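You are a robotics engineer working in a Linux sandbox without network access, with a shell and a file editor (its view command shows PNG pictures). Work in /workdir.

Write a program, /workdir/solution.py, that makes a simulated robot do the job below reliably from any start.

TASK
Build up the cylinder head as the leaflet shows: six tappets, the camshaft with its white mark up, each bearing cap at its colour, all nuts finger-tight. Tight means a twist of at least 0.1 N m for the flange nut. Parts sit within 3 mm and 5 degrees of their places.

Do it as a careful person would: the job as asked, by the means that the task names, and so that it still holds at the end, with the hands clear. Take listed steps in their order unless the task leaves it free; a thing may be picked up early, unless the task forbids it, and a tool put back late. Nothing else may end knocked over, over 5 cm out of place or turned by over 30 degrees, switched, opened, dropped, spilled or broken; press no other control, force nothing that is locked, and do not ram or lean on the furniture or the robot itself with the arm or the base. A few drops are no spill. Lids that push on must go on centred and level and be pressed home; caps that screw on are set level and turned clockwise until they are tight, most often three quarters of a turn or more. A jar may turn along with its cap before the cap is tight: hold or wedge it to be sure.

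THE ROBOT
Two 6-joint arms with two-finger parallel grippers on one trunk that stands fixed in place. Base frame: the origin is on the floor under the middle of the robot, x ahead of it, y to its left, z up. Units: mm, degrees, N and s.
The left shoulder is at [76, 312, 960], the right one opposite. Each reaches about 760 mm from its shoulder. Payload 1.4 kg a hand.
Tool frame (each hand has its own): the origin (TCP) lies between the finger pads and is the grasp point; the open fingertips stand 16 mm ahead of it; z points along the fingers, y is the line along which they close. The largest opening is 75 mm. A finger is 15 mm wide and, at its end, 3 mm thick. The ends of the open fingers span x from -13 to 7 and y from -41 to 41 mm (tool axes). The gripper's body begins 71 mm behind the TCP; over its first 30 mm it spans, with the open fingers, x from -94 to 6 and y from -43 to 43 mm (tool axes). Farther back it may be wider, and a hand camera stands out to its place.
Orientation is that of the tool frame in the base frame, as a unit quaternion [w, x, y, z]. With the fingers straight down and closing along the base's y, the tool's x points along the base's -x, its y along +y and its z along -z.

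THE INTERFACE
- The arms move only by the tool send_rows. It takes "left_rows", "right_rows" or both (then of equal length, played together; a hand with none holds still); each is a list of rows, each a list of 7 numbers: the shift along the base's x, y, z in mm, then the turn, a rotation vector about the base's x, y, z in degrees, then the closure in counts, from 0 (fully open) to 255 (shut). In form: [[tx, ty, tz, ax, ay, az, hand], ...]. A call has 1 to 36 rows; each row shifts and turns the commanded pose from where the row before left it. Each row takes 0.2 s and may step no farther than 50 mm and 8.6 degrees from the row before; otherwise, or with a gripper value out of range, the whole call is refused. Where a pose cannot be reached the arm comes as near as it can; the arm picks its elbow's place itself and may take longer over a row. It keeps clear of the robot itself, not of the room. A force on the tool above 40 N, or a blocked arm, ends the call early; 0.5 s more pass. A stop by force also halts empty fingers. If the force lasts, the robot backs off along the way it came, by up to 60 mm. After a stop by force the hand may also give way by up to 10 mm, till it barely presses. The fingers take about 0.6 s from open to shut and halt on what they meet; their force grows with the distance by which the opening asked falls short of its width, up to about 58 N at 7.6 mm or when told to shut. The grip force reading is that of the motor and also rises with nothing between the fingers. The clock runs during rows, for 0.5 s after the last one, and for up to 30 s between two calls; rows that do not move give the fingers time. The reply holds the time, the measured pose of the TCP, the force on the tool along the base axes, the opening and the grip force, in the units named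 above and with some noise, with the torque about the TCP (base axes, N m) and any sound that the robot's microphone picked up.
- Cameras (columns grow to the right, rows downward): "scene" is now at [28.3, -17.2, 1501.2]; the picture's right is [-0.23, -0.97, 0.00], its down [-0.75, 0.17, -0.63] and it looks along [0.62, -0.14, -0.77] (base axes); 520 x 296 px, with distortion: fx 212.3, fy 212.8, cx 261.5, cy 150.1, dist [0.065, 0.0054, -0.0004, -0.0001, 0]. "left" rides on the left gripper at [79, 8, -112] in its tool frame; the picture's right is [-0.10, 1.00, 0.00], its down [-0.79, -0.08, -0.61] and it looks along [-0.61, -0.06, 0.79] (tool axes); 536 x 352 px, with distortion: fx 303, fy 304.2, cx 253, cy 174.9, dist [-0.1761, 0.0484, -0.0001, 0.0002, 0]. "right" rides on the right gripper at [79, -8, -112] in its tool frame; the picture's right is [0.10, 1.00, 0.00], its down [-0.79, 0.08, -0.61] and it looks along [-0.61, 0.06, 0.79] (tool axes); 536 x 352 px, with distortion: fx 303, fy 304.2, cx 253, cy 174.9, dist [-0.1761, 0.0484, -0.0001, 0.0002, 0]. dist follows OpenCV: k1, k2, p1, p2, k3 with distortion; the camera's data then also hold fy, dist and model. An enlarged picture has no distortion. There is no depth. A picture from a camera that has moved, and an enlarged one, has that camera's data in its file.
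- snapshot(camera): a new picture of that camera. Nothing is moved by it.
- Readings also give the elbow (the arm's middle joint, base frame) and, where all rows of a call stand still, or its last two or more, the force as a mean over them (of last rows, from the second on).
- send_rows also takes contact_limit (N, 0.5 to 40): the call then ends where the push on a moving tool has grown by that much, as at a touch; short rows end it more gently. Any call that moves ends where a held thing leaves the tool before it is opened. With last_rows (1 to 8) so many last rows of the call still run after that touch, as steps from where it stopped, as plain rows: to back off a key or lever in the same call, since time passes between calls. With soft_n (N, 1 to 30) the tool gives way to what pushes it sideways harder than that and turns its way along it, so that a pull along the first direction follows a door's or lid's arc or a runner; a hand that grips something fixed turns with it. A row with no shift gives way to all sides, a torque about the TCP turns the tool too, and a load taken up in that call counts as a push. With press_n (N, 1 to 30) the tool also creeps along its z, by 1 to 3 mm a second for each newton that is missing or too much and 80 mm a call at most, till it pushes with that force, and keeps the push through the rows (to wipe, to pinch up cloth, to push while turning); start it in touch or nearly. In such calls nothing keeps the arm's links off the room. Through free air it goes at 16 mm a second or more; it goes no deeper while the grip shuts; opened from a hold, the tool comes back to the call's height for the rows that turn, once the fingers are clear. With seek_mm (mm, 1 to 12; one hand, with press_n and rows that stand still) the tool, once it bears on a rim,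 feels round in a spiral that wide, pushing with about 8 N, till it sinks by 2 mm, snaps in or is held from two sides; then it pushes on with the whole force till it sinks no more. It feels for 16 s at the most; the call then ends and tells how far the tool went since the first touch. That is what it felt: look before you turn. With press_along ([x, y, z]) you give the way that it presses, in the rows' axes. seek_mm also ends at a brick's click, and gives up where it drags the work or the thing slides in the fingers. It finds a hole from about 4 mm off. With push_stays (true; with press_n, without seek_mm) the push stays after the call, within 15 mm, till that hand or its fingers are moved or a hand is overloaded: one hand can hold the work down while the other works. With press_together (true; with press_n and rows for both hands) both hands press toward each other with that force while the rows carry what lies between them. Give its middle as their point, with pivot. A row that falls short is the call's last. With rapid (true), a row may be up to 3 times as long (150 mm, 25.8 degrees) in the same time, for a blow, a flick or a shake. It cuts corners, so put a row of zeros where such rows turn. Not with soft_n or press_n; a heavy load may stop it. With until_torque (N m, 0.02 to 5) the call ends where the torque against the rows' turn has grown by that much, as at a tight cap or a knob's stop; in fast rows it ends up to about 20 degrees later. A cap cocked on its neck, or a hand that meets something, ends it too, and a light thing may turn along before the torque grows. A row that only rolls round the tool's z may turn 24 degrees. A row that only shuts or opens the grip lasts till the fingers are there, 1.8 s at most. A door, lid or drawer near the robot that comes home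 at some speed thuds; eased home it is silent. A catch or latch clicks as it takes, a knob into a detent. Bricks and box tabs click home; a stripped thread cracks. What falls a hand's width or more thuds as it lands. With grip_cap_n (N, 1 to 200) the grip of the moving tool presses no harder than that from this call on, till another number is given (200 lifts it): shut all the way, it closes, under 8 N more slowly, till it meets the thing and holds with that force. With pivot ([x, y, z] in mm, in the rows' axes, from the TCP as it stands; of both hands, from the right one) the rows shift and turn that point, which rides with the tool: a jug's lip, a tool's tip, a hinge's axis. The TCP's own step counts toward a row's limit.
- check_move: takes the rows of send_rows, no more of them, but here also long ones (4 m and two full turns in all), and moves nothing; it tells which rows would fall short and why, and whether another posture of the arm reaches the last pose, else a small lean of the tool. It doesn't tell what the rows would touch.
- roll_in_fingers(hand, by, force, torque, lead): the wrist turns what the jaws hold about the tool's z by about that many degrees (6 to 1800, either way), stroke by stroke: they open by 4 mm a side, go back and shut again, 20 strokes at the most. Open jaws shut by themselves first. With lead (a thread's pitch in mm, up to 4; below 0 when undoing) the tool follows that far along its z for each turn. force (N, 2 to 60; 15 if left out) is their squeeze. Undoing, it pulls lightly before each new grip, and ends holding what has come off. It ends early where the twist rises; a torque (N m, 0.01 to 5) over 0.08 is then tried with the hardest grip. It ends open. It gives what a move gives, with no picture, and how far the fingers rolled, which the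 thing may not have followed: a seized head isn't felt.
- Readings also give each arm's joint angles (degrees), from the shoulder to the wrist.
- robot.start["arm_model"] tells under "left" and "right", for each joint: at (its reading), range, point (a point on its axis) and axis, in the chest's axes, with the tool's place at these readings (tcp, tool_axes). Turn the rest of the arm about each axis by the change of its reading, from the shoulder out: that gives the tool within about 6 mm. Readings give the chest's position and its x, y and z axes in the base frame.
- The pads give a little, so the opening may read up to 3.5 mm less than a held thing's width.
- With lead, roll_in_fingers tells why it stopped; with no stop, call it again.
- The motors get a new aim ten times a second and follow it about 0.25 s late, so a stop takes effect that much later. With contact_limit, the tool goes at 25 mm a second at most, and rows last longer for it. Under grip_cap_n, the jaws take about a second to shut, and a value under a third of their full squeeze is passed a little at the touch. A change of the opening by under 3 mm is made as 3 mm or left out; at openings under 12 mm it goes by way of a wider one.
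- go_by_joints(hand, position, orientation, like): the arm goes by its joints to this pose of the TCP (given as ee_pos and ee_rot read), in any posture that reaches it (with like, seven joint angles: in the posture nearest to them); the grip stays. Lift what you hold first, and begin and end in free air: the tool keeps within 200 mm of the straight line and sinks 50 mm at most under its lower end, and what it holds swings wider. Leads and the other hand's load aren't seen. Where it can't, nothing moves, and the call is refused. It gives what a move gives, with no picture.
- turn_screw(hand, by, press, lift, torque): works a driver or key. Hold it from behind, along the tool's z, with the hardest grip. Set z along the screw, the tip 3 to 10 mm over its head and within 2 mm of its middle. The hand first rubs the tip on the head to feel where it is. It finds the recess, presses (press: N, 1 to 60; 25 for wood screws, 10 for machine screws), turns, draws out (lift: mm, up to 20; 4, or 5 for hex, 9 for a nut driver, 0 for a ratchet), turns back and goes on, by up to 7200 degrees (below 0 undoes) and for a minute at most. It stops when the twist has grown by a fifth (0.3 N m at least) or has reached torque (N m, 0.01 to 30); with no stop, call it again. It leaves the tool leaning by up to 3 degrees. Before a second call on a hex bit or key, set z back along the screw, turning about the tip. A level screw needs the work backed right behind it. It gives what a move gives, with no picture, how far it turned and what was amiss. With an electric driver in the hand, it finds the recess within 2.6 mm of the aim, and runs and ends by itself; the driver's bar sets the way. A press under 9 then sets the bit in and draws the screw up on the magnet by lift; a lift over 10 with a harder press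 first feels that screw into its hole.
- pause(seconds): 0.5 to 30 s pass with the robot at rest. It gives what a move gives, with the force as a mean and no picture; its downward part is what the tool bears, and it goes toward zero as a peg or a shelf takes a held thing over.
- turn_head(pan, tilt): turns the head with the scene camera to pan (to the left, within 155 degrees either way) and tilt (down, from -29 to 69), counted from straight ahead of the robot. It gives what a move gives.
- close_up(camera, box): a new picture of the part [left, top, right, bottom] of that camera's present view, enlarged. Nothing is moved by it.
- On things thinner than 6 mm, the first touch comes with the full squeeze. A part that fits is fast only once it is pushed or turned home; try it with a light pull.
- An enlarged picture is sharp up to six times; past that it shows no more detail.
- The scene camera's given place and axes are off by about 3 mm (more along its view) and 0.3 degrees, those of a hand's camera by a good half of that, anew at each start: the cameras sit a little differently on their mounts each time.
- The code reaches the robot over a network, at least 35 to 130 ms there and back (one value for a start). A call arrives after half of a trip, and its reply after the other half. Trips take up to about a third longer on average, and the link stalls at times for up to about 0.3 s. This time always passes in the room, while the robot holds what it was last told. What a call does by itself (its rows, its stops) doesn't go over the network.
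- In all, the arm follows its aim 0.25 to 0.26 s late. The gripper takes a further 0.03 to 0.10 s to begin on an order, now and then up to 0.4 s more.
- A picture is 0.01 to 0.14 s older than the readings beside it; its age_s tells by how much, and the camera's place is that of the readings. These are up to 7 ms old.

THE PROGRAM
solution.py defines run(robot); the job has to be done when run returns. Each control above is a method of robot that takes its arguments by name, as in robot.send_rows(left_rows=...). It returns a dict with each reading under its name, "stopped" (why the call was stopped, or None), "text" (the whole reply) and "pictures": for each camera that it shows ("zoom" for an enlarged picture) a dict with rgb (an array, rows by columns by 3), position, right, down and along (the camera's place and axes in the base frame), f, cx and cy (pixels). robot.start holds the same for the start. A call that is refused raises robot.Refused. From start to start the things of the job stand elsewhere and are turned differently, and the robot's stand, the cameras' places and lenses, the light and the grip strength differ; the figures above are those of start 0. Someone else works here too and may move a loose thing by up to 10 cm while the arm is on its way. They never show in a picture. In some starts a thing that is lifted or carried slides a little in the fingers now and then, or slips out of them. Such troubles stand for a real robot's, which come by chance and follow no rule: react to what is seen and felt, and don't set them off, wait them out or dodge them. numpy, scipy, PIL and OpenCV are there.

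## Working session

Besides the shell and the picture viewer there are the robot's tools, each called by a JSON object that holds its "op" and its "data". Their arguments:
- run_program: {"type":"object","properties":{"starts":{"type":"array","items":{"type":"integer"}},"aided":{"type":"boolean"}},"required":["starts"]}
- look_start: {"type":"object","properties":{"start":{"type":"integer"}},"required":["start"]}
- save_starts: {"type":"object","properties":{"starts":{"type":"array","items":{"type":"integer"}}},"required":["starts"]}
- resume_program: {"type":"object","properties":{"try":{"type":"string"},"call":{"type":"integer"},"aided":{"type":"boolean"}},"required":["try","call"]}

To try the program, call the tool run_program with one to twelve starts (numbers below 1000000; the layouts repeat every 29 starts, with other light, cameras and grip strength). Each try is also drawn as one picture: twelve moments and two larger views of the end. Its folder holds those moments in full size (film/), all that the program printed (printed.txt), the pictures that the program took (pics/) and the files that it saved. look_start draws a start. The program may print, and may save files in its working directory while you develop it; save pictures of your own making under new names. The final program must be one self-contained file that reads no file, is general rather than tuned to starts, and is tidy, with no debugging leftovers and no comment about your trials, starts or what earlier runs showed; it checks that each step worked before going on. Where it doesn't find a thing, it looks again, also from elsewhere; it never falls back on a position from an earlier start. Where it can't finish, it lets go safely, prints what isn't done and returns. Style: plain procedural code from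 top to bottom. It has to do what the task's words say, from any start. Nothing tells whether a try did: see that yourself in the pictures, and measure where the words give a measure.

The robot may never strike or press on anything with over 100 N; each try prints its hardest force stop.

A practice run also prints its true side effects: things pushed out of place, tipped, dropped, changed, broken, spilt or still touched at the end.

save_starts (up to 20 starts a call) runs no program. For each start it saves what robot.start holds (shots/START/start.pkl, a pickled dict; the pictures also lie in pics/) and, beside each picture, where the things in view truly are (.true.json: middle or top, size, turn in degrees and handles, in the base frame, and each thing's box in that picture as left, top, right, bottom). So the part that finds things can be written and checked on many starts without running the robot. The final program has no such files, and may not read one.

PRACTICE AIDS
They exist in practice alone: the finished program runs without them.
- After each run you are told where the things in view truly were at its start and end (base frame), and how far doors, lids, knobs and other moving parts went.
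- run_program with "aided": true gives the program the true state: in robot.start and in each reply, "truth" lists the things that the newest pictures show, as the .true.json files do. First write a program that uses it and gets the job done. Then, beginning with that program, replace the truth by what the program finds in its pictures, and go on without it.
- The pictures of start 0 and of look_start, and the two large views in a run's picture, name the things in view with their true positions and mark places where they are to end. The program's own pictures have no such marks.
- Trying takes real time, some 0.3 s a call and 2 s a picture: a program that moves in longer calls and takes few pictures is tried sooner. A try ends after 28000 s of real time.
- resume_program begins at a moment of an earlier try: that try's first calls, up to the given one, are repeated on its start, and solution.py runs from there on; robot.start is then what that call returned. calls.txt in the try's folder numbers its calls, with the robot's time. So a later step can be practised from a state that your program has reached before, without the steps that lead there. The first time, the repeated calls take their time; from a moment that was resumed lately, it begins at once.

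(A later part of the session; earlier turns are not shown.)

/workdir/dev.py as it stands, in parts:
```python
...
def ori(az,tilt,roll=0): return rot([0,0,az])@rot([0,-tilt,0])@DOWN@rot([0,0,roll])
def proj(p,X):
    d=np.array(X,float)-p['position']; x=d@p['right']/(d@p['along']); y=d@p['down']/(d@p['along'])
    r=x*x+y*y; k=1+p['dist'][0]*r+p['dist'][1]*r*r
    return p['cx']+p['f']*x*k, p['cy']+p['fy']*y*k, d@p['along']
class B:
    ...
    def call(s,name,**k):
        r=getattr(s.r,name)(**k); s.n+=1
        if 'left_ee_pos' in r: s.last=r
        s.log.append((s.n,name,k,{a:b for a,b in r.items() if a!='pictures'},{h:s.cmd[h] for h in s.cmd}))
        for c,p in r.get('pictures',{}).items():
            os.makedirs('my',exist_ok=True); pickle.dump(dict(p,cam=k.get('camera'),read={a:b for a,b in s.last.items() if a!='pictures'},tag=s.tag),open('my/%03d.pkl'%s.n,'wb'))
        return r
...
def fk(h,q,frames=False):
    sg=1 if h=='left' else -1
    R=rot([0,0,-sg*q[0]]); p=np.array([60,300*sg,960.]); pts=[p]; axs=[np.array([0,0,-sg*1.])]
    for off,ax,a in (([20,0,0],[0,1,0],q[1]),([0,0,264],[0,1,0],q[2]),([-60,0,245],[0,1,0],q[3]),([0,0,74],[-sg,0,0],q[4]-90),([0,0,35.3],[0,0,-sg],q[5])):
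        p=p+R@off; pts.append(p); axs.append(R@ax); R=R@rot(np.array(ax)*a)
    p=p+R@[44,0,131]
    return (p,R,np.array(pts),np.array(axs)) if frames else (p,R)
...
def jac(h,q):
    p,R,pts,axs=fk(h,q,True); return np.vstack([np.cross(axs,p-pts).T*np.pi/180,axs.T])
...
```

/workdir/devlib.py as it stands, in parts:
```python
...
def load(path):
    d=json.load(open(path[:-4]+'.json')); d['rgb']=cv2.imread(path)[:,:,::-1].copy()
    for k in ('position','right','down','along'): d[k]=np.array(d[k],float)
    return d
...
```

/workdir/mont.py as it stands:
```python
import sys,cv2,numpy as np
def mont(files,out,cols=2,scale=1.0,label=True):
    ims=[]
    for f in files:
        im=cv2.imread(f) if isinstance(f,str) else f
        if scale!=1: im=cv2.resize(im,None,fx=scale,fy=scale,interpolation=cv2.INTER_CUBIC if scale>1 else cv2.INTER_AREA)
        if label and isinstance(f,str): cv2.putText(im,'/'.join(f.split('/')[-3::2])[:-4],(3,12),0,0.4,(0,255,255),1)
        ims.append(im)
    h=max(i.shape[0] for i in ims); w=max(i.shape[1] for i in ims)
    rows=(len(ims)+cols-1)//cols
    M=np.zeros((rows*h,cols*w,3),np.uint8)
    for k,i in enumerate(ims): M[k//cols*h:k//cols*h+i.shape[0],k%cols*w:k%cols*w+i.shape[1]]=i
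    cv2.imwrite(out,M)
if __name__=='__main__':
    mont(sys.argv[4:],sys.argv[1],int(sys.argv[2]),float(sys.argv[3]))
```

View /workdir/tmp/m.png

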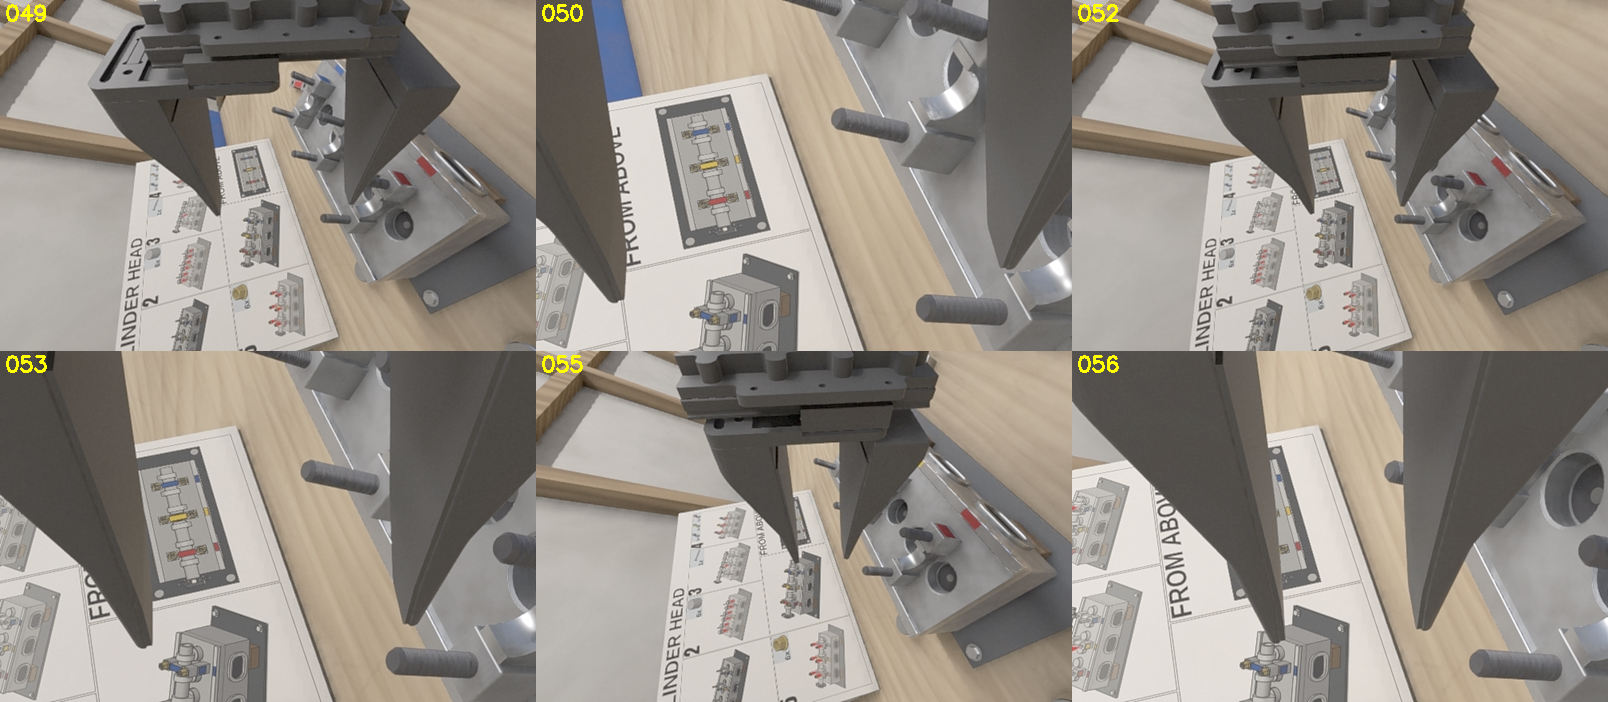

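```bash
cd /workdir; cat > tmp/a.py <<'E'
import sys; sys.path.insert(0,'/workdir')
import pickle,glob,cv2,numpy as np
from mont import mont
ims=[]
for n,(u,v),w in ((66,(246,52),110),(69,(130,148),110),(69,(250,285),110),(72,(245,48),60),(66,(515,72),60),(217,(325,180),220),(220,(305,100),220),(214,(335,102),220)):
    p=pickle.load(open('runs/007_start16/my/%03d.pkl'%n,'rb')); im=p['rgb'][::-1,::-1,::-1].copy()
    ims.append(cv2.resize(cv2.getRectSubPix(im,(w,int(w*.85)),(u,v)),(400,340),interpolation=cv2.INTER_CUBIC))
mont(ims,'tmp/m1.png',4,1)
mont([pickle.load(open('runs/007_start16/my/%03d.pkl'%n,'rb'))['rgb'][::-1,::-1,::-1][40:260].copy() for n in (232,238)],'tmp/m2.png',2,1.49)
mont(['tmp/m1.png'],'tmp/m.png',1,1,False); a=cv2.imread('tmp/m1.png'); b=cv2.imread('tmp/m2.png'); cv2.imwrite('tmp/m.png',np.vstack([a[:,:1598],b[:,:1598]]))
E
python3 tmp/a.py | cut -c1-900
```

```text
(no output)
```

View /workdir/tmp/m.png

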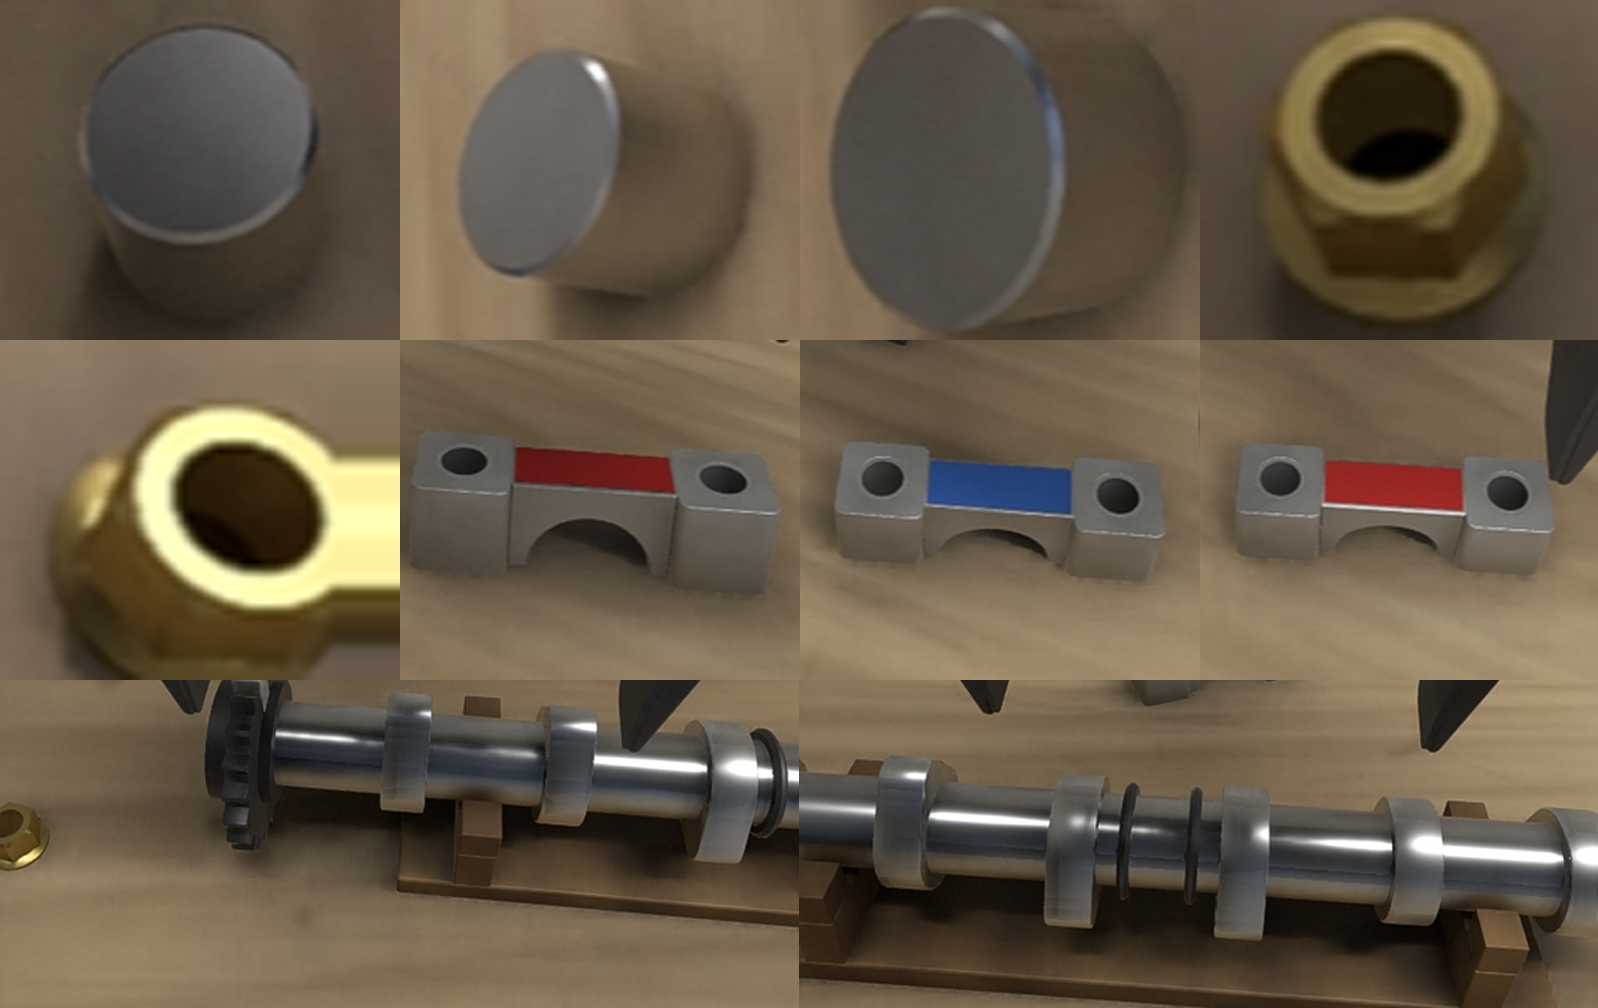

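```bash
mkdir -p /workdir/src; cd /workdir/src; cat > 1_kin.py <<'E'
"""Builds up the cylinder head: six tappets, the camshaft, three bearing caps, six nuts.

Places are given in the head's frame: origin in the middle of its deck, z up, y toward
the red bearing. A pose is a 4x4 matrix. Units are mm and degrees.
"""
import itertools

import cv2
import numpy as np

HANDS = {'left': 1, 'right': -1}
TABLE = -86.0
LOW = np.array([-148, -88, 22, -88, 2, -118.0])
HIGH = np.array([173, 118, 175, 88, 178, 118.0])
FRICTION = np.array([0.3, 1.2, 1.0, 1.0, 0.6, 0.6])
OPEN = 75.0

world = {}
arms = {hand: {} for hand in HANDS}


class Trouble(Exception):
    """A step did not work out."""


# ---------------------------------------------------------------- poses

def shift(x, y=None, z=None):
    T = np.eye(4)
    T[:3, 3] = x if y is None else (x, y, z)
    return T


def spin(axis, degrees):
    """Turn about a coordinate axis; an array of angles gives an array of poses."""
    a = np.radians(degrees)
    i, j = (axis + 1) % 3, (axis + 2) % 3
    T = np.zeros(np.shape(a) + (4, 4))
    T[..., axis, axis] = T[..., 3, 3] = 1
    T[..., i, i] = T[..., j, j] = np.cos(a)
    T[..., j, i] = np.sin(a)
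    T[..., i, j] = -np.sin(a)
    return T


def pose(six):
    """Pose from a shift and a rotation vector."""
    T = shift(six[:3])
    T[:3, :3] = cv2.Rodrigues(np.radians(np.array(six[3:], float)))[0]
    return T


def six(T):
    R = T[:3, :3]
    v = np.array([R[2, 1] - R[1, 2], R[0, 2] - R[2, 0], R[1, 0] - R[0, 1]]) / 2
    sine = np.linalg.norm(v) + 1e-12
    return np.r_[T[:3, 3], v / sine * np.degrees(np.arctan2(sine, (np.trace(R) - 1) / 2))]


def step_between(A, B):
    """Shift and turn from pose A to pose B, along the outer frame's axes."""
    return np.r_[B[:3, 3] - A[:3, 3], six(B @ inv(A))[3:]]


def inv(T):
    return np.linalg.inv(T)


def apply(T, points):
    return np.asarray(points, float) @ np.swapaxes(T[..., :3, :3], -1, -2) + (
        T[..., None, :3, 3] if np.ndim(points) > 1 else T[..., :3, 3])


def heading(T):
    return np.degrees(np.arctan2(T[1, 0], T[0, 0]))


def wrap(degrees, period=360):
    return (degrees + period / 2) % period - period / 2


def reach(azimuth, tilt):
    """Tool orientation: fingers down, then tilted toward the azimuth; they close level."""
    return spin(2, azimuth) @ spin(1, 180 - np.asarray(tilt, float))


# ---------------------------------------------------------------- kinematics

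def frames(hand, q):
    """Poses of the six joints and the tool in the base frame."""
    s, q = HANDS[hand], np.asarray(q, float)
    chain = (((60, 300 * s, 960), 2, -s * q[..., 0]), ((20, 0, 0), 1, q[..., 1]),
             ((0, 0, 264), 1, q[..., 2]), ((-60, 0, 245), 1, q[..., 3]),
             ((0, 0, 74), 0, s * (90 - q[..., 4])), ((0, 0, 35.3), 2, -s * q[..., 5]))
    T, out = np.eye(4), []
    for offset, axis, angle in chain:
        T = T @ shift(offset) @ spin(axis, angle)
        out.append(T)
    return np.stack(out + [T @ shift(44, 0, 131)], -3)


def forward(hand, q):
    return frames(hand, q)[..., 6, :, :]


def inverse(hand, T):
    """Joint angles for tool poses in the base frame; NaN where the arm is too short."""
    s = HANDS[hand]
    wrist = apply(T, (-44, 0, -166.3)) - (60, 300 * s, 960)
    yaw = np.degrees(np.arctan2(wrist[..., 1], wrist[..., 0]))
    M = spin(2, -yaw) @ T
    pitch = np.arctan2(M[..., 0, 2], M[..., 2, 2]) % (2 * np.pi)
    r = np.hypot(wrist[..., 0], wrist[..., 1]) - 20 - 74 * np.sin(pitch)
    z = wrist[..., 2] - 74 * np.cos(pitch)
    upper, fore, crank = 264, np.hypot(60, 245), np.arctan2(60, 245)
    with np.errstate(invalid='ignore'):
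        bend = np.arccos((r * r + z * z - upper ** 2 - fore ** 2) / (2 * upper * fore))
    shoulder = np.arctan2(r, z) - np.arctan2(fore * np.sin(bend), upper + fore * np.cos(bend))
    return np.degrees(np.stack([
        -s * np.radians(yaw), shoulder, bend + crank, pitch - shoulder - bend - crank,
        np.pi / 2 + s * np.arcsin(np.clip(M[..., 1, 2], -1, 1)),
        -s * np.arctan2(M[..., 1, 0], M[..., 1, 1])], -1))


def joint_axes(hand, F):
    s = HANDS[hand]
    return np.stack([sign * F[..., j, :3, axis] for j, (axis, sign) in
                     enumerate(((2, -s), (1, 1), (1, 1), (1, 1), (0, -s), (2, -s)))], -2)


def jacobian(hand, q, point=(0, 0, 0)):
    """Shift of a point of the tool, and the tool's turn, per degree of each joint."""
    F = frames(hand, q)
    axes = joint_axes(hand, F)
    return np.vstack([np.radians(np.cross(axes, apply(F[6], point) - F[:6, :3, 3]).T), axes.T])


def gravity_torques(hand, q, load):
    """Rough torque (N m) of the arm's weight and a load (kg) on each joint."""
    F = frames(hand, q)
    at = F[..., :3, 3]
    masses = (((at[..., 1, :] + at[..., 2, :]) / 2, 1.2, 1), ((at[..., 2, :] + at[..., 3, :]) / 2, 1.0, 2),
              (at[..., 4, :], 0.5, 3), (apply(F[..., 6, :, :], (-40, 0, -110)), 1.0, 5), (at[..., 6, :], load, 5))
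    moment = sum(np.cross(centre[..., None, :] - at[..., :6, :], (0, 0, -0.00981 * kg))
                 * (np.arange(6) <= last)[:, None] for centre, kg, last in masses)
    return (moment * joint_axes(hand, F)).sum(-1)


# ---------------------------------------------------------------- where the hand truly is
# The motors' readings are off. Each arm has a vector of errors, which every sight of
# the head refines: joint offsets, joint give per N m, the base's place, the camera's
# mount, and small joint offsets that hold only near the present posture.

ERROR_MEAN = np.r_[np.zeros(6), 0, 0.1, 0.16, 0.5, 0.5, 0.5, np.zeros(18)]
ERROR_SPREAD = np.r_[[2.0] * 6, 0.01, 0.05, 0.08, 0.25, 0.3, 0.3, [4] * 3, [0.4] * 3,
                     [0.4] * 3, [0.25] * 3, 0.06, 0.06, 0.08, 0.1, 0.1, 0.1]
LOCAL = slice(24, 30)


def joint_errors(hand, q, errors):
    return errors[:6] + errors[LOCAL] + errors[6:12] * gravity_torques(hand, q, arms[hand]['load'])


def base_pose(errors):
    return world['base'] @ shift(0, 0, 960) @ pose(errors[12:18]) @ shift(0, 0, -960)


def tool_pose(hand, q=None, errors=None):
    """True pose of the tool for these motor angles (the present ones if left out)."""
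    q = arms[hand]['q'] if q is None else q
    errors = arms[hand]['errors'] if errors is None else errors
    return base_pose(errors) @ forward(hand, q + joint_errors(hand, q, errors))


def camera_pose(hand, errors=None):
    errors = arms[hand]['errors'] if errors is None else errors
    return tool_pose(hand, None, errors) @ pose(errors[18:24]) @ arms[hand]['mount']


def joints_for(hand, T):
    """Motor angles that truly bring the tool to the pose (or poses) T."""
    errors = arms[hand]['errors']
    q = inverse(hand, inv(base_pose(errors)) @ T)
    return q - joint_errors(hand, q - joint_errors(hand, q, errors), errors)


def joint_room(q):
    """Degrees to the nearest joint limit; negative where there is no such posture."""
    return np.nan_to_num(np.minimum(q - LOW, HIGH - q).min(-1), nan=-99)
E
cat > 2_move.py <<'E'


# ---------------------------------------------------------------- moving
# Each joint sticks until its command leads it by a degree or so. All moves are therefore
# made in joint angles, with that lead added, and only then turned into rows.

def read_pose(reply, hand):
    w, *v = reply[hand + '_ee_rot']
    v = np.array(v) / (np.linalg.norm(v) + 1e-12) * np.degrees(2 * np.arctan2(np.linalg.norm(v), w))
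    return pose(np.r_[reply[hand + '_ee_pos'], v])


def note(reply):
    """Takes in a reply's readings. The tool's pose refines the coarser joint angles."""
    for hand, arm in arms.items():
        if hand + '_ee_pos' not in reply:
            continue
        q = np.delete(reply[hand + '_joint angles'], 2)
        weight = np.array([1 / 0.08] * 3 + [1 / 0.06] * 3)
        A = np.vstack([jacobian(hand, q) * weight[:, None], np.eye(6) / 0.03])
        miss = step_between(forward(hand, q), read_pose(reply, hand)) * weight
        q = q + np.linalg.lstsq(A, np.r_[miss, np.zeros(6)], rcond=None)[0]
        keep = np.ones(30)
        keep[LOCAL] = np.exp(-np.abs(q - arm.get('q', q)).sum() / 25)
        arm['errors'] = arm['errors'] * keep
        arm['doubt'] = arm['doubt'] * np.outer(keep, keep) + np.diag((1 - keep ** 2) * ERROR_SPREAD ** 2)
        arm.update(q=q, gap=reply[hand + '_finger_gap'], force=np.array(reply[hand + '_wrist_force']))
    return reply


def rows_for(hand, start, commands, pace=1.0):
    """Rows that take the commanded posture through (joint angles, opening) pairs."""
    rows = []
    for q, gap in commands:
        probe = forward(hand, np.linspace(start, q, 6))
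        steps = np.array([step_between(a, b) for a, b in zip(probe, probe[1:])])
        longest = 5 * max(np.linalg.norm(steps[:, :3], axis=1).max() / 45, np.linalg.norm(steps[:, 3:], axis=1).max() / 8)
        poses = forward(hand, np.linspace(start, q, int(longest / pace) + 2))
        closure = int(round(np.clip(255 * (1 - gap / OPEN), 0, 255)))
        rows += [[*map(float, step_between(a, b)), closure] for a, b in zip(poses, poses[1:])]
        start = q
    return rows


def send(hand, commands, pace=1.0, **options):
    arm = arms[hand]
    rows = rows_for(hand, arm['aim'], commands, pace)
    arm['aim'], arm['asked'] = commands[-1]
    for first in range(0, len(rows), 36):
        reply = note(world['robot'].send_rows(**{hand + '_rows': rows[first:first + 36]}, **options))
        if reply['stopped'] or 'out of reach' in reply['text']:
            arm['aim'] = arm['q']
            raise Trouble('the %s arm was stopped: %s' % (hand, reply['stopped'] or 'out of reach'))
    return reply


def with_lead(hand, path):
    """Commands under which the sticking joints follow a path of motor angles."""
    arm = arms[hand]
    here, commands = arm['q'], []
    for q in path:
        way = np.clip((q - here) / 0.05, -1, 1)
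        lead = arm['lead'].mean(0) + way * (arm['lead'][1] - arm['lead'][0]) / 2
        commands.append(q + lead)
        here = q
    return commands


def follow(hand, path, gap=None, pace=1.0, free=True):
    """Follows a path of motor angles; in free air it also learns each joint's lead."""
    arm = arms[hand]
    if (joint_room(np.array(path)) < 1.5).any():
        raise Trouble('the %s arm cannot reach that far' % hand)
    gap = arm['asked'] if gap is None else gap
    before = arm['q']
    way = path[-1] - ([before] + list(path))[-2]
    send(hand, [(q, gap) for q in with_lead(hand, path)], pace)
    for j in np.flatnonzero(np.abs(way) > 0.045) if free else ():
        side = int(way[j] > 0)
        miss = arm['aim'][j] - arm['q'][j] - arm['lead'][side, j]
        arm['lead'][side, j] += np.clip(0.7 * miss, -1, 1)


def line(hand, T, gap=None, pace=0.5, free=True):
    """Moves the tool along a straight line to the pose T."""
    start = tool_pose(hand)
    step = step_between(start, T)
    n = int(max(np.linalg.norm(step[:3]) / (40 * pace), np.linalg.norm(step[3:]) / (7 * pace))) + 1
    poses = [shift(start[:3, 3]) @ pose(step * k / n) @ shift(-start[:3, 3]) @ start for k in range(1, n + 1)]
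    follow(hand, list(joints_for(hand, np.array(poses))), gap, 1.0, free)


def settle(hand, T, within, point=(0, 0, 0), slack=(1, 1, 2.5, 2, 2, 2), tries=8):
    """Nudges as few joints as will do till a point of the tool is at its place in pose T.

    `slack` scales what is allowed along each axis and about each. Returns the miss."""
    jitter = np.array([0.06, 0.12, 0.12, 0.12, 0.12, 0.12])
    slack = np.array(slack, float)
    for attempt in range(tries + 1):
        q = arms[hand]['q']
        miss = step_between(tool_pose(hand) @ shift(point), T @ shift(point))
        if np.linalg.norm(miss / slack) < within or attempt == tries:
            return miss
        J = np.kron(np.eye(2), world['base'][:3, :3]) @ jacobian(hand, q, point) / slack[:, None]
        options = []
        for used in np.array(list(itertools.product((False, True), repeat=6)))[1:]:
            nudge = np.zeros(6)
            nudge[used] = np.linalg.lstsq(J[:, used], miss / slack, rcond=None)[0]
            nudge[used] = np.sign(nudge[used]) * np.maximum(np.abs(nudge[used]), 0.05)
            cost = ((J @ nudge - miss / slack) ** 2).sum() + ((J * used * (jitter + 0.1 * np.abs(nudge))) ** 2).sum()
            options.append((cost, nudge))
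        follow(hand, [q + min(options, key=lambda option: option[0])[1]])


def set_fingers(hand, gap, force=None):
    options = {} if force is None else {'grip_cap_n': force}
    send(hand, [(arms[hand]['aim'], gap)], **options)
    return arms[hand]['gap']
E
cat > 3_see.py <<'E'


# ---------------------------------------------------------------- pictures

def camera_in_base(picture):
    u, _, v = np.linalg.svd(np.stack([picture['right'], picture['down'], picture['along']], 1))
    T = shift(picture['position'])
    T[:3, :3] = u @ v
    return T


def pixels(view, points):
    """Image places of points given in the camera's frame."""
    return points[..., :2] / np.maximum(points[..., 2:], 1) * view['f'] + view['centre']


def project(view, points):
    return pixels(view, apply(inv(view['pose']), points))


def blot(view, points):
    """Bars the part of a view that the hull of these points covers."""
    hull = cv2.convexHull(np.clip(project(view, points), -9000, 9000).astype(np.int32))
    cv2.fillConvexPoly(view['barred'], hull, 1)


def take(camera, around=None, width=None):
    """An enlarged view, `width` mm wide, round a point; the whole view if none is given."""
    lens = world['lenses'][camera]
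    rows, columns = lens['rgb'].shape[:2]
    box = [0, 0, columns, rows]
    if around is not None:
        at = apply(inv(world['scene'] if camera == 'scene' else camera_pose(camera)), around)
        u, v = at[:2] / at[2] * np.polyval([lens['dist'][1], lens['dist'][0], 1], min(1, (at[:2] ** 2).sum() / at[2] ** 2))
        half = np.clip(width / 2 * lens['f'] / at[2], columns / 12, columns / 2) * np.array([1, rows / columns])
        middle = np.clip((lens['cx'] + lens['f'] * u, lens['cy'] + lens['f'] * v), half, (columns, rows) - half)
        box = [int(round(edge)) for edge in (*(middle - half), *(middle + half))]
    picture = note(world['robot'].close_up(camera=camera, box=box))['pictures']['zoom']
    rgb = np.asarray(picture['rgb'], np.float32) / 255
    view = dict(camera=camera, f=picture['f'], centre=np.array([picture['cx'], picture['cy']]),
                rgb=rgb, smooth=cv2.GaussianBlur(np.sqrt(rgb), (0, 0), 0.7), barred=np.zeros(rgb.shape[:2], np.uint8))
    if camera == 'scene':
        view['pose'] = world['scene'] = world['base'] @ camera_in_base(picture)
        return view
    view.update(pose=camera_pose(camera), tool=tool_pose(camera), gap=arms[camera]['gap'])
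    for side, (a, b) in itertools.product((-1, 1), zip(FINGER, FINGER[1:])):
        blot(view, apply(view['tool'], [(x, side * (view['gap'] / 2 + y), z) for z, back, front, thick in (a, b)
                                        for x in (back - 1, front + 1) for y in (-0.7, thick + 1)]))
    blot(view, apply(view['tool'], list(itertools.product((-80, 10), (-65, 65), (-54, -100)))))
    return view


# ---------------------------------------------------------------- fitting outlines
# A model is a function that gives, for an eye at some place in the thing's own frame,
# the points of the edges in sight and the direction of the edge at each.

def segment(a, b, n):
    a, b = np.array(a, float), np.array(b, float)
    return np.c_[a + (np.arange(n)[:, None] + 0.7) / (n + 0.4) * (b - a), np.tile((b - a) / np.linalg.norm(b - a), (n, 1))]


def polyline(corners, spacing):
    return np.vstack([segment(a, b, max(1, round(np.linalg.norm(np.subtract(a, b)) / spacing)))
                      for a, b in zip(corners, corners[1:])])


def rectangle(a, b, spacing):
    """The rectangle with these opposite corners, square to an axis."""
    axis = np.flatnonzero(np.not_equal(a, b))[0]
    c, d = list(a), list(b)
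    c[axis], d[axis] = b[axis], a[axis]
    return polyline([a, c, b, d, a], spacing)


def arc(centre, radius, n, middle=0, span=360):
    a = np.radians(middle + span * ((np.arange(n) + 0.5) / n - 0.5))
    return np.c_[centre + radius * np.c_[np.cos(a), np.sin(a), 0 * a], -np.sin(a), np.cos(a), 0 * a]


def bearing(eye, centre=(0, 0)):
    return np.degrees(np.arctan2(eye[1] - centre[1], eye[0] - centre[0]))


def flanks(centre, radius, low, high, eye, n):
    """The two outlines of an upright cylinder."""
    off = np.degrees(np.arccos(min(1, radius / np.hypot(*(eye[:2] - centre)))))
    feet = arc((*centre, 0), radius, 2, bearing(eye, centre), 4 * off)[:, :3]
    return np.vstack([segment(foot + (0, 0, low), foot + (0, 0, high), n) for foot in feet])


def moved(T, edges):
    return np.c_[apply(T, edges[:, :3]), edges[:, 3:] @ T[:3, :3].T]


def in_sight(edges, eye, boxes):
    """Leaves out the points that lie behind boxes, each given by two opposite corners."""
    boxes, points = np.array(boxes, float), edges[:, None, :3]
    ray = eye - points
    ray = np.where(np.abs(ray) < 1e-6, 1e-6, ray) / np.linalg.norm(ray, axis=2, keepdims=True)
    a = (np.minimum(boxes[:, :3], boxes[:, 3:]) + 0.3 - points) / ray
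    b = (np.maximum(boxes[:, :3], boxes[:, 3:]) - 0.3 - points) / ray
    enter, leave = np.minimum(a, b).max(2), np.maximum(a, b).min(2)
    return edges[~((leave > np.maximum(enter, 0) + 0.5) & (leave > 2.5)).any(1)]


def outline_in(view, model, T):
    """A model's points that a view shows, with their image places and edge normals."""
    to_camera = inv(view['pose']) @ T
    edges = model(inv(to_camera)[:3, 3])
    seen = moved(to_camera, edges)
    uv = pixels(view, seen[:, :3])
    along = pixels(view, seen[:, :3] + 0.1 * seen[:, 3:]) - uv
    length = np.linalg.norm(along, axis=1)
    size = np.array(view['barred'].shape[::-1])
    ok = (seen[:, 2] > 20) & (uv > 4).all(1) & (uv < size - 5).all(1) & (length * seen[:, 2] > 0.025 * view['f'])
    ok[ok] = view['barred'][uv[ok, 1].astype(int), uv[ok, 0].astype(int)] == 0
    return edges[ok, :3], uv[ok], along[ok, ::-1] * (-1, 1) / length[ok, None]


def sample(image, uv):
    uv = uv.astype(np.float32)
    return cv2.remap(image, uv[..., 0], uv[..., 1], cv2.INTER_LINEAR, borderMode=cv2.BORDER_REPLICATE)


def edges_near(view, uv, normal, reach_px):
    """The four strongest edges across each point: their offsets and how much each counts."""
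    offsets = np.arange(-reach_px - 1, reach_px + 1.01, 0.5)
    across = uv[:, None] + offsets[:, None] * normal[:, None]
    profile = sum(sample(view['smooth'], across + k * normal[:, None, ::-1] * (1, -1)) for k in (-1.5, 0, 1.5)) / 3
    slope = np.linalg.norm(profile[:, 2:] - profile[:, :-2], axis=2)
    a, b, c = slope[:, :-2], slope[:, 1:-1], slope[:, 2:]
    strength = np.where((b >= c) & (b > a) & (b > 0.01), b, 0)
    offsets = offsets[2:-2] + 0.25 * (a - c) / np.minimum(a - 2 * b + c, -1e-9)
    best = np.argsort(-strength, 1)[:, :4]
    strength = np.take_along_axis(strength, best, 1)
    return (np.where(strength > 0, np.take_along_axis(offsets, best, 1), 0),
            strength / (strength + 0.03) * np.sqrt(strength / (strength[:, :1] + 1e-9)))


def fit(views, model, start, doubt, T=None, blurs=(3, 1.7, 1), edge_error=0.0):
    """Draws a model onto the edges in the views, from pose T, held to `start` by `doubt`.

    Returns the pose, its covariance and the share of the outline that lies on edges."""
    T = start if T is None else T
    prior, information, support = inv(doubt), inv(doubt), 0.0
    for blur in blurs:
        found = []
        for view in views:
            points, uv, normal = outline_in(view, model, T)
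            if len(points) > 3:
                offsets, worth = edges_near(view, uv, normal, int(2 * blur + 1.5))
                found.append((view, points, normal, (uv * normal).sum(1)[:, None] + offsets, worth))
        if not found:
            return T, doubt, 0.0
        for _ in range(4):
            information, pull, weights = prior, -prior @ six(inv(start) @ T), []
            for view, points, normal, targets, worth in found:
                to_camera = inv(view['pose']) @ T
                seen = apply(to_camera, points)
                misses = targets - (pixels(view, seen) * normal).sum(1)[:, None]
                votes = worth * np.exp(-0.5 * (misses / blur) ** 2)
                miss, weight = misses[np.arange(len(votes)), votes.argmax(1)], votes.max(1)
                slope = np.c_[normal, -(normal * seen[:, :2]).sum(1) / seen[:, 2]] * view['f'] / seen[:, 2:] @ to_camera[:3, :3]
                J = np.c_[slope, np.radians(np.cross(points, slope))]
                sure = weight / (blur ** 2 + (edge_error * view['f'] / seen[:, 2]) ** 2)
                information = information + J.T * sure @ J
                pull = pull + J.T @ (sure * miss)
                weights.append(weight)
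            T = T @ pose(np.linalg.solve(information, pull))
        support = np.concatenate(weights).mean()
    return T, inv(information), support


def likely_places(view, model, T, within, count):
    """Slides a model's outline over a view by up to `within` mm; the best poses."""
    points, uv, normal = outline_in(view, model, T)
    if len(points) < 8:
        return []
    scale = view['f'] / np.median(apply(inv(view['pose']) @ T, points)[:, 2])
    stride = max(1.5, within * scale / 22)
    soft = cv2.GaussianBlur(view['smooth'], (0, 0), 0.7 * stride)
    grid = np.arange(-within * scale, within * scale + stride, stride)
    slides = np.stack(np.meshgrid(grid, grid), -1).reshape(-1, 2)
    thin = slice(None, None, len(points) // 200 + 1)
    at, across = uv[thin, None] + slides, stride * normal[thin, None]
    slope = np.linalg.norm(sample(soft, at + across) - sample(soft, at - across), axis=2)
    score = (slope / (slope + 0.05)).mean(0).reshape(len(grid), -1)
    peaks = np.flatnonzero(score == cv2.dilate(score, np.ones((3, 3))))
    peaks = peaks[np.argsort(-score.flat[peaks])[:count]]
    return [shift(view['pose'][:3, :2] @ slides[k] / scale) @ T for k in peaks]


def find(views, model, start, doubt, within, variants=(np.eye(4),), count=3, blurs=(4, 2.5, 1.5, 1)):
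    """Like fit, but searches first; `variants` are other attitudes to try."""
    tries = [T for variant in variants for T in likely_places(views[0], model, start @ variant, within, count)]
    fits = [fit(views, model, start, doubt, T, blurs) for T in tries]
    return max(fits, key=lambda result: result[2], default=(start, doubt, 0.0))


def spread(*deviations):
    return np.diag(np.array(deviations, float) ** 2)
E
cat > 4_models.py <<'E'


# ---------------------------------------------------------------- the things' shapes

BEARINGS = {'red': 80, 'yellow': 0, 'blue': -80}
BORES = (100, 60, 20, -20, -60, -100)
STUD_X, STUD_TOP, POST_TOP = 24, 55.8, 26.1
# Sections of a finger: z, back x, front x, thickness.
FINGER = ((13, -5, 7, 3), (-1, -16, 8, 4.5), (-19, -28, 9, 7), (-52, -51, 10, 25), (-70, -70, 10, 27))


def head_model(eye):
    edges, boxes = [], [(-50, -125, -66, 50, 125, -0.3)]
    for y in BEARINGS.values():
        edges += [rectangle((-52.6, y - 9.06, 4.67), (-45.85, y + 9.06, 4.67), 3),
                  rectangle((-33.3, y - 6.93, 9.2), (-33.3, y + 6.93, 23.2), 2.5)]
        boxes.append((-15, y - 6, 0, 15, y + 6, 14))
        for s in (-1, 1):
            edges += [flanks((s * STUD_X, y), 3.9, 28, 54, eye, 8), arc((s * STUD_X, y, STUD_TOP), 3.9, 8),
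                      rectangle((s * 15, y - 8.8, POST_TOP), (s * 33, y + 8.8, POST_TOP), 4), arc((0, y + 20 * s, 0), 13.2, 24)]
            edges += [segment((s * 33, y + side, 0), (s * 33, y + side, POST_TOP), 4) for side in (-8.8, 8.8)]
            boxes += [(s * 15, y - 8.8, 0, s * 33, y + 8.8, POST_TOP), (s * STUD_X - 3, y - 3, 0, s * STUD_X + 3, y + 3, STUD_TOP)]
        port = [arc((0, 9.5 * s, 0), 12.75, 6, 90 * s, 175) for s in (-1, 1)]
        port += [segment((12.75 * s, -9.5 * s, 0), (12.75 * s, 9.5 * s, 0), 5) for s in (-1, 1)]
        port = moved(shift(-55.7, y, -39.85) @ spin(1, 90), np.vstack(port))
        port[:, 0] += 3.4 * ((np.cross(port[:, 3:], (1, 0, 0)) * (eye - port[:, :3])).sum(1) > 0)
        edges.append(port)
    plate = rectangle((-69.65, -159.5, -82.5), (69.65, 159.5, -82.5), 13)
    plate[:, 2] -= 5.8 * ((np.cross(plate[:, 3:], (0, 0, 1)) * (eye - plate[:, :3])).sum(1) > 0)
    for s in (-1, 1):
        edges += [arc((57.9 * s, y, -81.5), 7.83, 10) for y in (-147.8, 147.8)]
        edges.append(rectangle((45.4 * s, -127.9, 4.67), (53.7 * s, 127.9, 4.67), 12))
        boxes.append((45.4 * s, -127.9, -4, 53.7 * s, 127.9, 4.4))
    return in_sight(np.vstack(edges + [plate]), eye, boxes + world.get('fitted', []))
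E
cd ..; cat > hooks.py <<'E'


# ======== development hooks
import os, pickle, time
np.set_printoptions(precision=2, suppress=True, linewidth=200)
class Logged:
    def __init__(s, r): s.r = r; s.start = r.start; s.Refused = r.Refused; s.n = 0; s.last = r.start; s.f = open('log.txt', 'w'); s.t0 = time.time()
    def __getattr__(s, name):
        def call(**k):
            r = getattr(s.r, name)(**k); s.n += 1
            if 'left_ee_pos' in r: s.last = r
            brief = {a: (len(b) if a.endswith('rows') and not a.startswith('last') else b) for a, b in k.items()}
            hs = [h for h in HANDS if h + '_rows' in k or k.get('hand') == h]
            extra = [l for l in r['text'].split('\n') if not l.startswith(('time', 'left', 'right', 'chest', 'head'))]
            print(s.n, name, brief, 't', r.get('time'), *[(r.get(h + '_ee_pos'), r.get(h + '_wrist_force'), r.get(h + '_torque'), r.get(h + '_finger_gap'), r.get(h + '_grip_force')) for h in hs], extra if name != 'close_up' else '', file=s.f, flush=True)
            return r
        return call
def say(*a):
    r = world['robot']; print('[%d]' % r.n, *a, file=r.f, flush=True); print('[%d]' % r.n, *a, file=open('say.txt', 'a'))
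_take = take
def take(camera, around=None, width=None):
    v = _take(camera, around, width); v['n'] = world['robot'].n
    os.makedirs('my', exist_ok=True)
    pickle.dump(dict({a: b for a, b in v.items() if a not in ('smooth', 'rgb', 'barred')}, rgb=(v['rgb'] * 255 + .5).astype('u1'), barred=np.packbits(v['barred']), tag=world.get('tag'), fitted=list(world.get('fitted', []))), open('my/%04d.pkl' % v['n'], 'wb'))
    return v
def truth(name):
    return [t for t in world['robot'].last['truth'] if name in t['name']]
E
cat > mk.sh <<'E'
#!/bin/bash
# mk.sh [experiment.py]: builds lib.py (dev import) and solution.py
cd /workdir; cat src/[0-9]*.py > lib.py
if [ -n "$1" ]; then cat lib.py hooks.py $1 > solution.py; else cp lib.py solution.py; fi
python3 -c "import solution"
E
chmod +x mk.sh; ./mk.sh; python3 -c "
from lib import *
import dev
q=np.array([20,30,70,40,70,30.])
for h in HANDS:
    T=forward(h,q); p,R=dev.fk(h,q); print(abs(T[:3,3]-p).max(),abs(T[:3,:3]-R).max(),inverse(h,T),abs(jacobian(h,q)-dev.jac(h,q)).max(), gravity_torques(h,q,0))
print(reach(20,30)[:3,:3]-dev.ori(20,30))
"
```

```text
1.1368683772161603e-13 2.220446049250313e-16 [20. 30. 70. 40. 70. 30.] 3.552713678800501e-15 [ 0.  10.   5.9  1.   0.2 -0. ]
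1.1368683772161603e-13 2.220446049250313e-16 [20. 30. 70. 40. 70. 30.] 3.552713678800501e-15 [ 0.  10.   5.9  1.   0.2 -0. ]
[[-0. -0.  0.]
 [-0.  0.  0.]
 [-0.  0. -0.]]
```

```bash
cd /workdir; cat > dv.py <<'E'
import sys; sys.path.insert(0,'/workdir')
import lib; from lib import *
import json,pickle,glob
from mont import mont
np.set_printoptions(precision=2,suppress=True,linewidth=200)
def finish(v):
    v['rgb']=np.asarray(v['rgb'],'f4')/255; v['smooth']=cv2.GaussianBlur(np.sqrt(v['rgb']),(0,0),.7); H,W=v['rgb'].shape[:2]
    v['barred']=np.unpackbits(v['barred'])[:H*W].reshape(H,W) if 'barred' in v else np.zeros((H,W),'u1'); return v
def oldview(f):
    j=json.load(open(f+'.json')); return finish(dict(camera='scene',f=j['f'],centre=np.array([j['cx'],j['cy']]),rgb=cv2.imread(f+'.png')[:,:,::-1],pose=camera_in_base(j)))
def myview(f): return finish(pickle.load(open(f,'rb')))
def draw(v,items=(),sc=1.5,text=None,crop=None):
    im=cv2.resize((v['rgb'][:,:,::-1]*255).astype('u1'),None,fx=sc,fy=sc,interpolation=cv2.INTER_CUBIC); pts=[]
    for k,(model,T) in enumerate(items):
        uv=outline_in(v,model,T)[1] if callable(model) else project(v,apply(T,model)); pts.append(uv)
        for u in uv: cv2.circle(im,tuple(np.clip((u+.5)*sc*16-8,-1e6,1e6).astype(int)),14,[(0,255,0),(255,0,255),(0,0,255),(255,255,0)][k%4],-1,cv2.LINE_AA,4)
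    if crop: im=cv2.getRectSubPix(im,crop,tuple(((pts[0].max(0)+pts[0].min(0))/2*sc).astype(float)))
    if v['camera']!='scene': im=im[::-1,::-1].copy()
    if text is not None: cv2.putText(im,str(text),(4,16),0,.5,(0,255,255),1)
    return im
def truths(s):
    T={}
    for c in ['scene','left','right']:
        for t in json.load(open(f'/workdir/shots/{s%29}/pics/000_{c}.true.json'))['things']: T[(t['name'],tuple(t['centre']))]=t
    return list(T.values())
E
cat > src/5_survey.py <<'E'


# ---------------------------------------------------------------- finding the things

def paint(rgb, colour):
    """How plainly pixels show a mark's colour, from 0 to 1."""
    r, g, b = np.moveaxis(np.log(rgb + 0.03), -1, 0)
    lead = {'red': r - g - 0.35, 'yellow': np.minimum(g - b - 0.5, 0.8 - r + g), 'blue': b - r - 0.15}[colour]
    return np.clip(lead / 0.4, 0, 1)


def head_guesses(view):
    """Poses at which the head's six colour marks would match the view."""
    grid = np.stack(np.meshgrid(np.arange(330, 800, 2.5), np.arange(-330, 330, 2.5), [826.0], indexing='ij'), -1)[:, :, 0]
    guesses = []
    for yaw in (0, -5, 5, -10, 10):
        score = np.mean([np.sqrt(paint(sample(view['rgb'], project(view, grid + apply(spin(2, yaw), (x, y, z)))), colour))
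                         for colour, y in BEARINGS.items() for x, z in ((-33.3, 16.2), (-49.2, 4.7))], 0)
        score = cv2.GaussianBlur(score, (0, 0), 1.5)
        guesses.append((score.max(), shift(grid.reshape(-1, 3)[score.argmax()]) @ spin(2, yaw)))
    return [T for score, T in sorted(guesses, key=lambda guess: -guess[0])[:2]]
E
./mk.sh; cat > tmp/a.py <<'E'
from dv import *
import time
ims=[];out={}
for s in range(12):
    v=oldview(f'runs/005_start{s}/pics/004_zoom'); t=time.time()
    g=head_guesses(v)[0]
    T,cov,sup=find([v],head_model,g,spread(10,10,6,.4,.4,4),12); out[s]=T
    print(s,six(g)[[0,1,5]],six(T),np.sqrt(np.diag(cov)),round(sup,2),round(time.time()-t,1))
    if s<2: ims.append(draw(v,[(head_model,T)]))
pickle.dump(out,open('tmp/heads.pkl','wb'))
mont(ims,'tmp/m.png',2)
E
PYTHONPATH=. python3 tmp/a.py | cut -c1-250 | head -40
```

```text
Traceback (most recent call last):
  File "/workdir/tmp/a.py", line 1, in <module>
    from dv import *
  File "/workdir/dv.py", line 2, in <module>
    import lib; from lib import *
    ^^^^^^^^^^
  File "/workdir/lib.py", line 8, in <module>
    import cv2
ModuleNotFoundError: No module named 'cv2'
```

View /workdir/tmp/m.png

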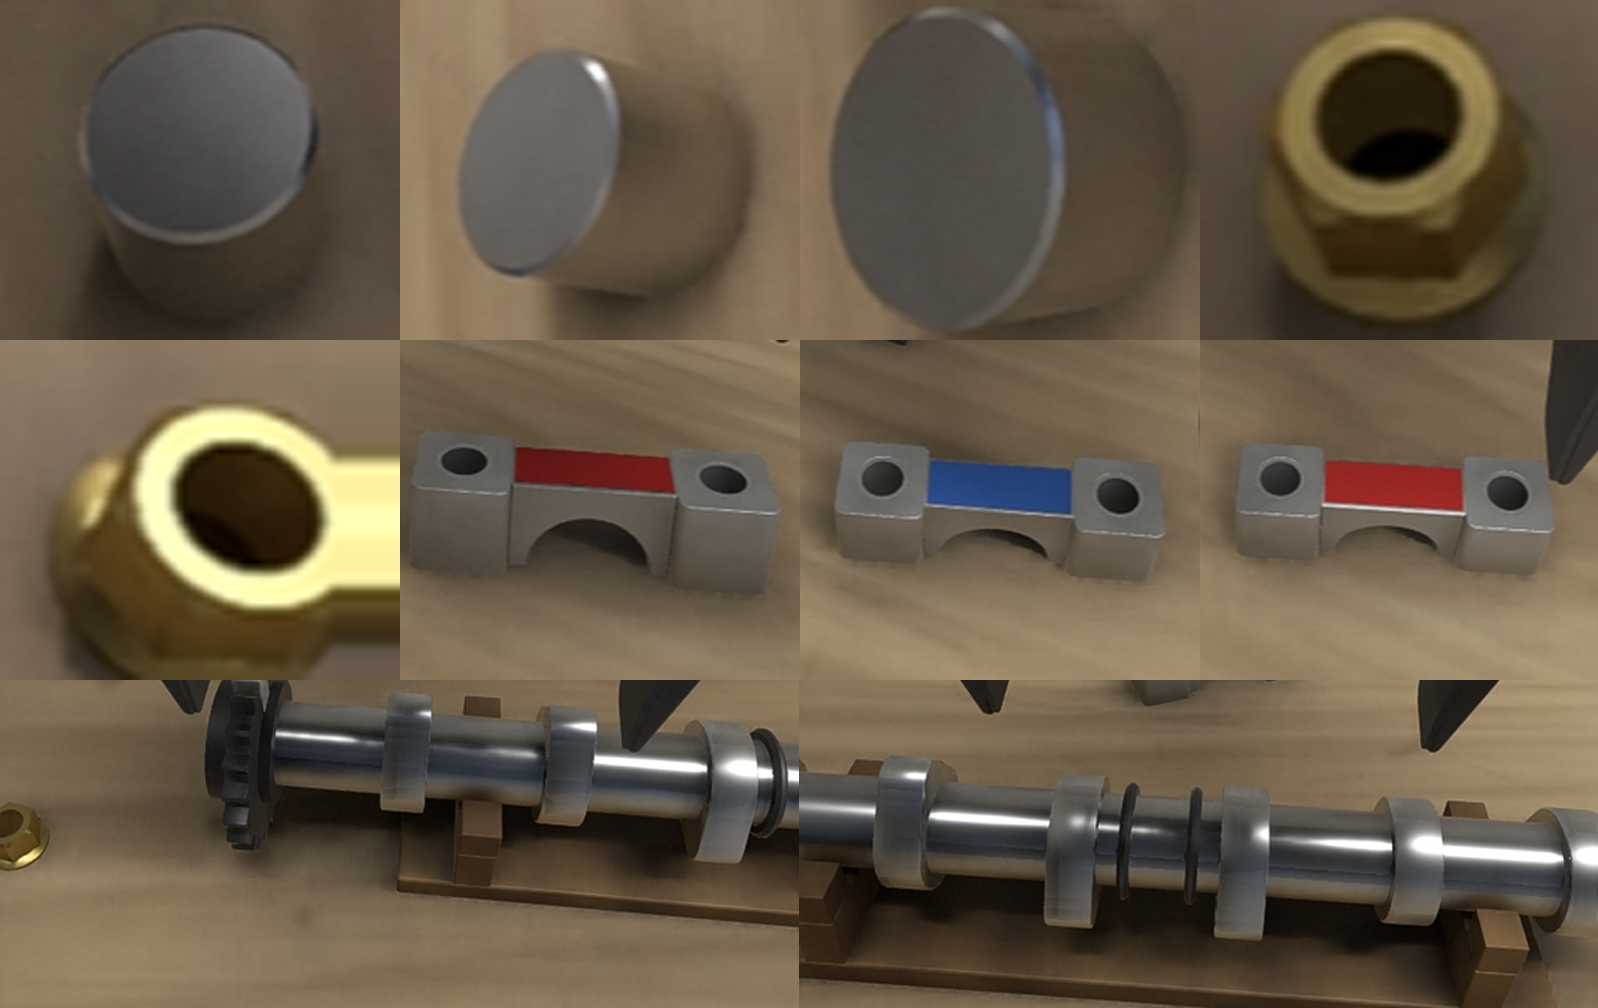

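```bash
cd /workdir; cat > py <<'E'
#!/bin/bash
# ./py script.py [args]: runs with /workdir on the path, output trimmed
cd /workdir; PYTHONPATH=$PYTHONPATH:/workdir python3 "$@" 2>&1 | cut -c1-260 | head -${N:-70}
E
chmod +x py; ./py tmp/a.py
```

```text
0 [635.  -47.5   0. ] [632.85 -48.18 827.68   0.5   -0.22   0.01] [0.51 0.09 0.58 0.09 0.13 0.09] 0.69 0.2
1 [ 537.5 -100.     0. ] [532.17 -98.4  831.35   0.02  -0.32   0.25] [0.4  0.11 0.55 0.09 0.12 0.08] 0.7 0.2
2 [485.   0.   0.] [479.26   0.13 832.57   0.03  -0.14  -0.34] [0.35 0.07 0.53 0.09 0.12 0.08] 0.66 0.2
3 [527.5  -5.    0. ] [525.09  -4.34 829.5   -0.04   0.07  -0.14] [0.39 0.07 0.54 0.09 0.12 0.08] 0.69 0.2
4 [530.  45.   0.] [530.1   44.03 825.32  -0.07  -0.01  -0.15] [0.41 0.09 0.57 0.09 0.12 0.08] 0.64 0.2
5 [577.5  -5.    0. ] [572.36  -5.6  830.92  -0.31  -0.06  -0.14] [0.43 0.08 0.55 0.09 0.12 0.09] 0.71 0.2
6 [580.   5.   0.] [577.57   5.33 829.71   0.1   -0.13   0.28] [0.46 0.08 0.57 0.09 0.13 0.09] 0.64 0.2
7 [ 525.  -102.5    0. ] [ 524.76 -101.98  826.61    0.06    0.12   -0.14] [0.39 0.11 0.54 0.09 0.12 0.08] 0.71 0.2
8 [475.  -47.5   0. ] [470.71 -47.73 830.11   0.26   0.2    0.09] [0.34 0.08 0.53 0.08 0.11 0.07] 0.67 0.2
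9 [482.5 -50.    0. ] [478.47 -48.35 832.55   0.22  -0.14   0.  ] [0.34 0.08 0.52 0.08 0.11 0.07] 0.7 0.2
10 [482.5   0.    0. ] [478.33  -1.23 832.67   0.13  -0.37  -0.06] [0.33 0.07 0.52 0.08 0.11 0.07] 0.71 0.1
11 [ 482.5 -152.5    0. ] [ 479.05 -150.97  832.56   -0.01   -0.05   -0.08] [0.35 0.14 0.54 0.09 0.12 0.08] 0.7 0.2
```

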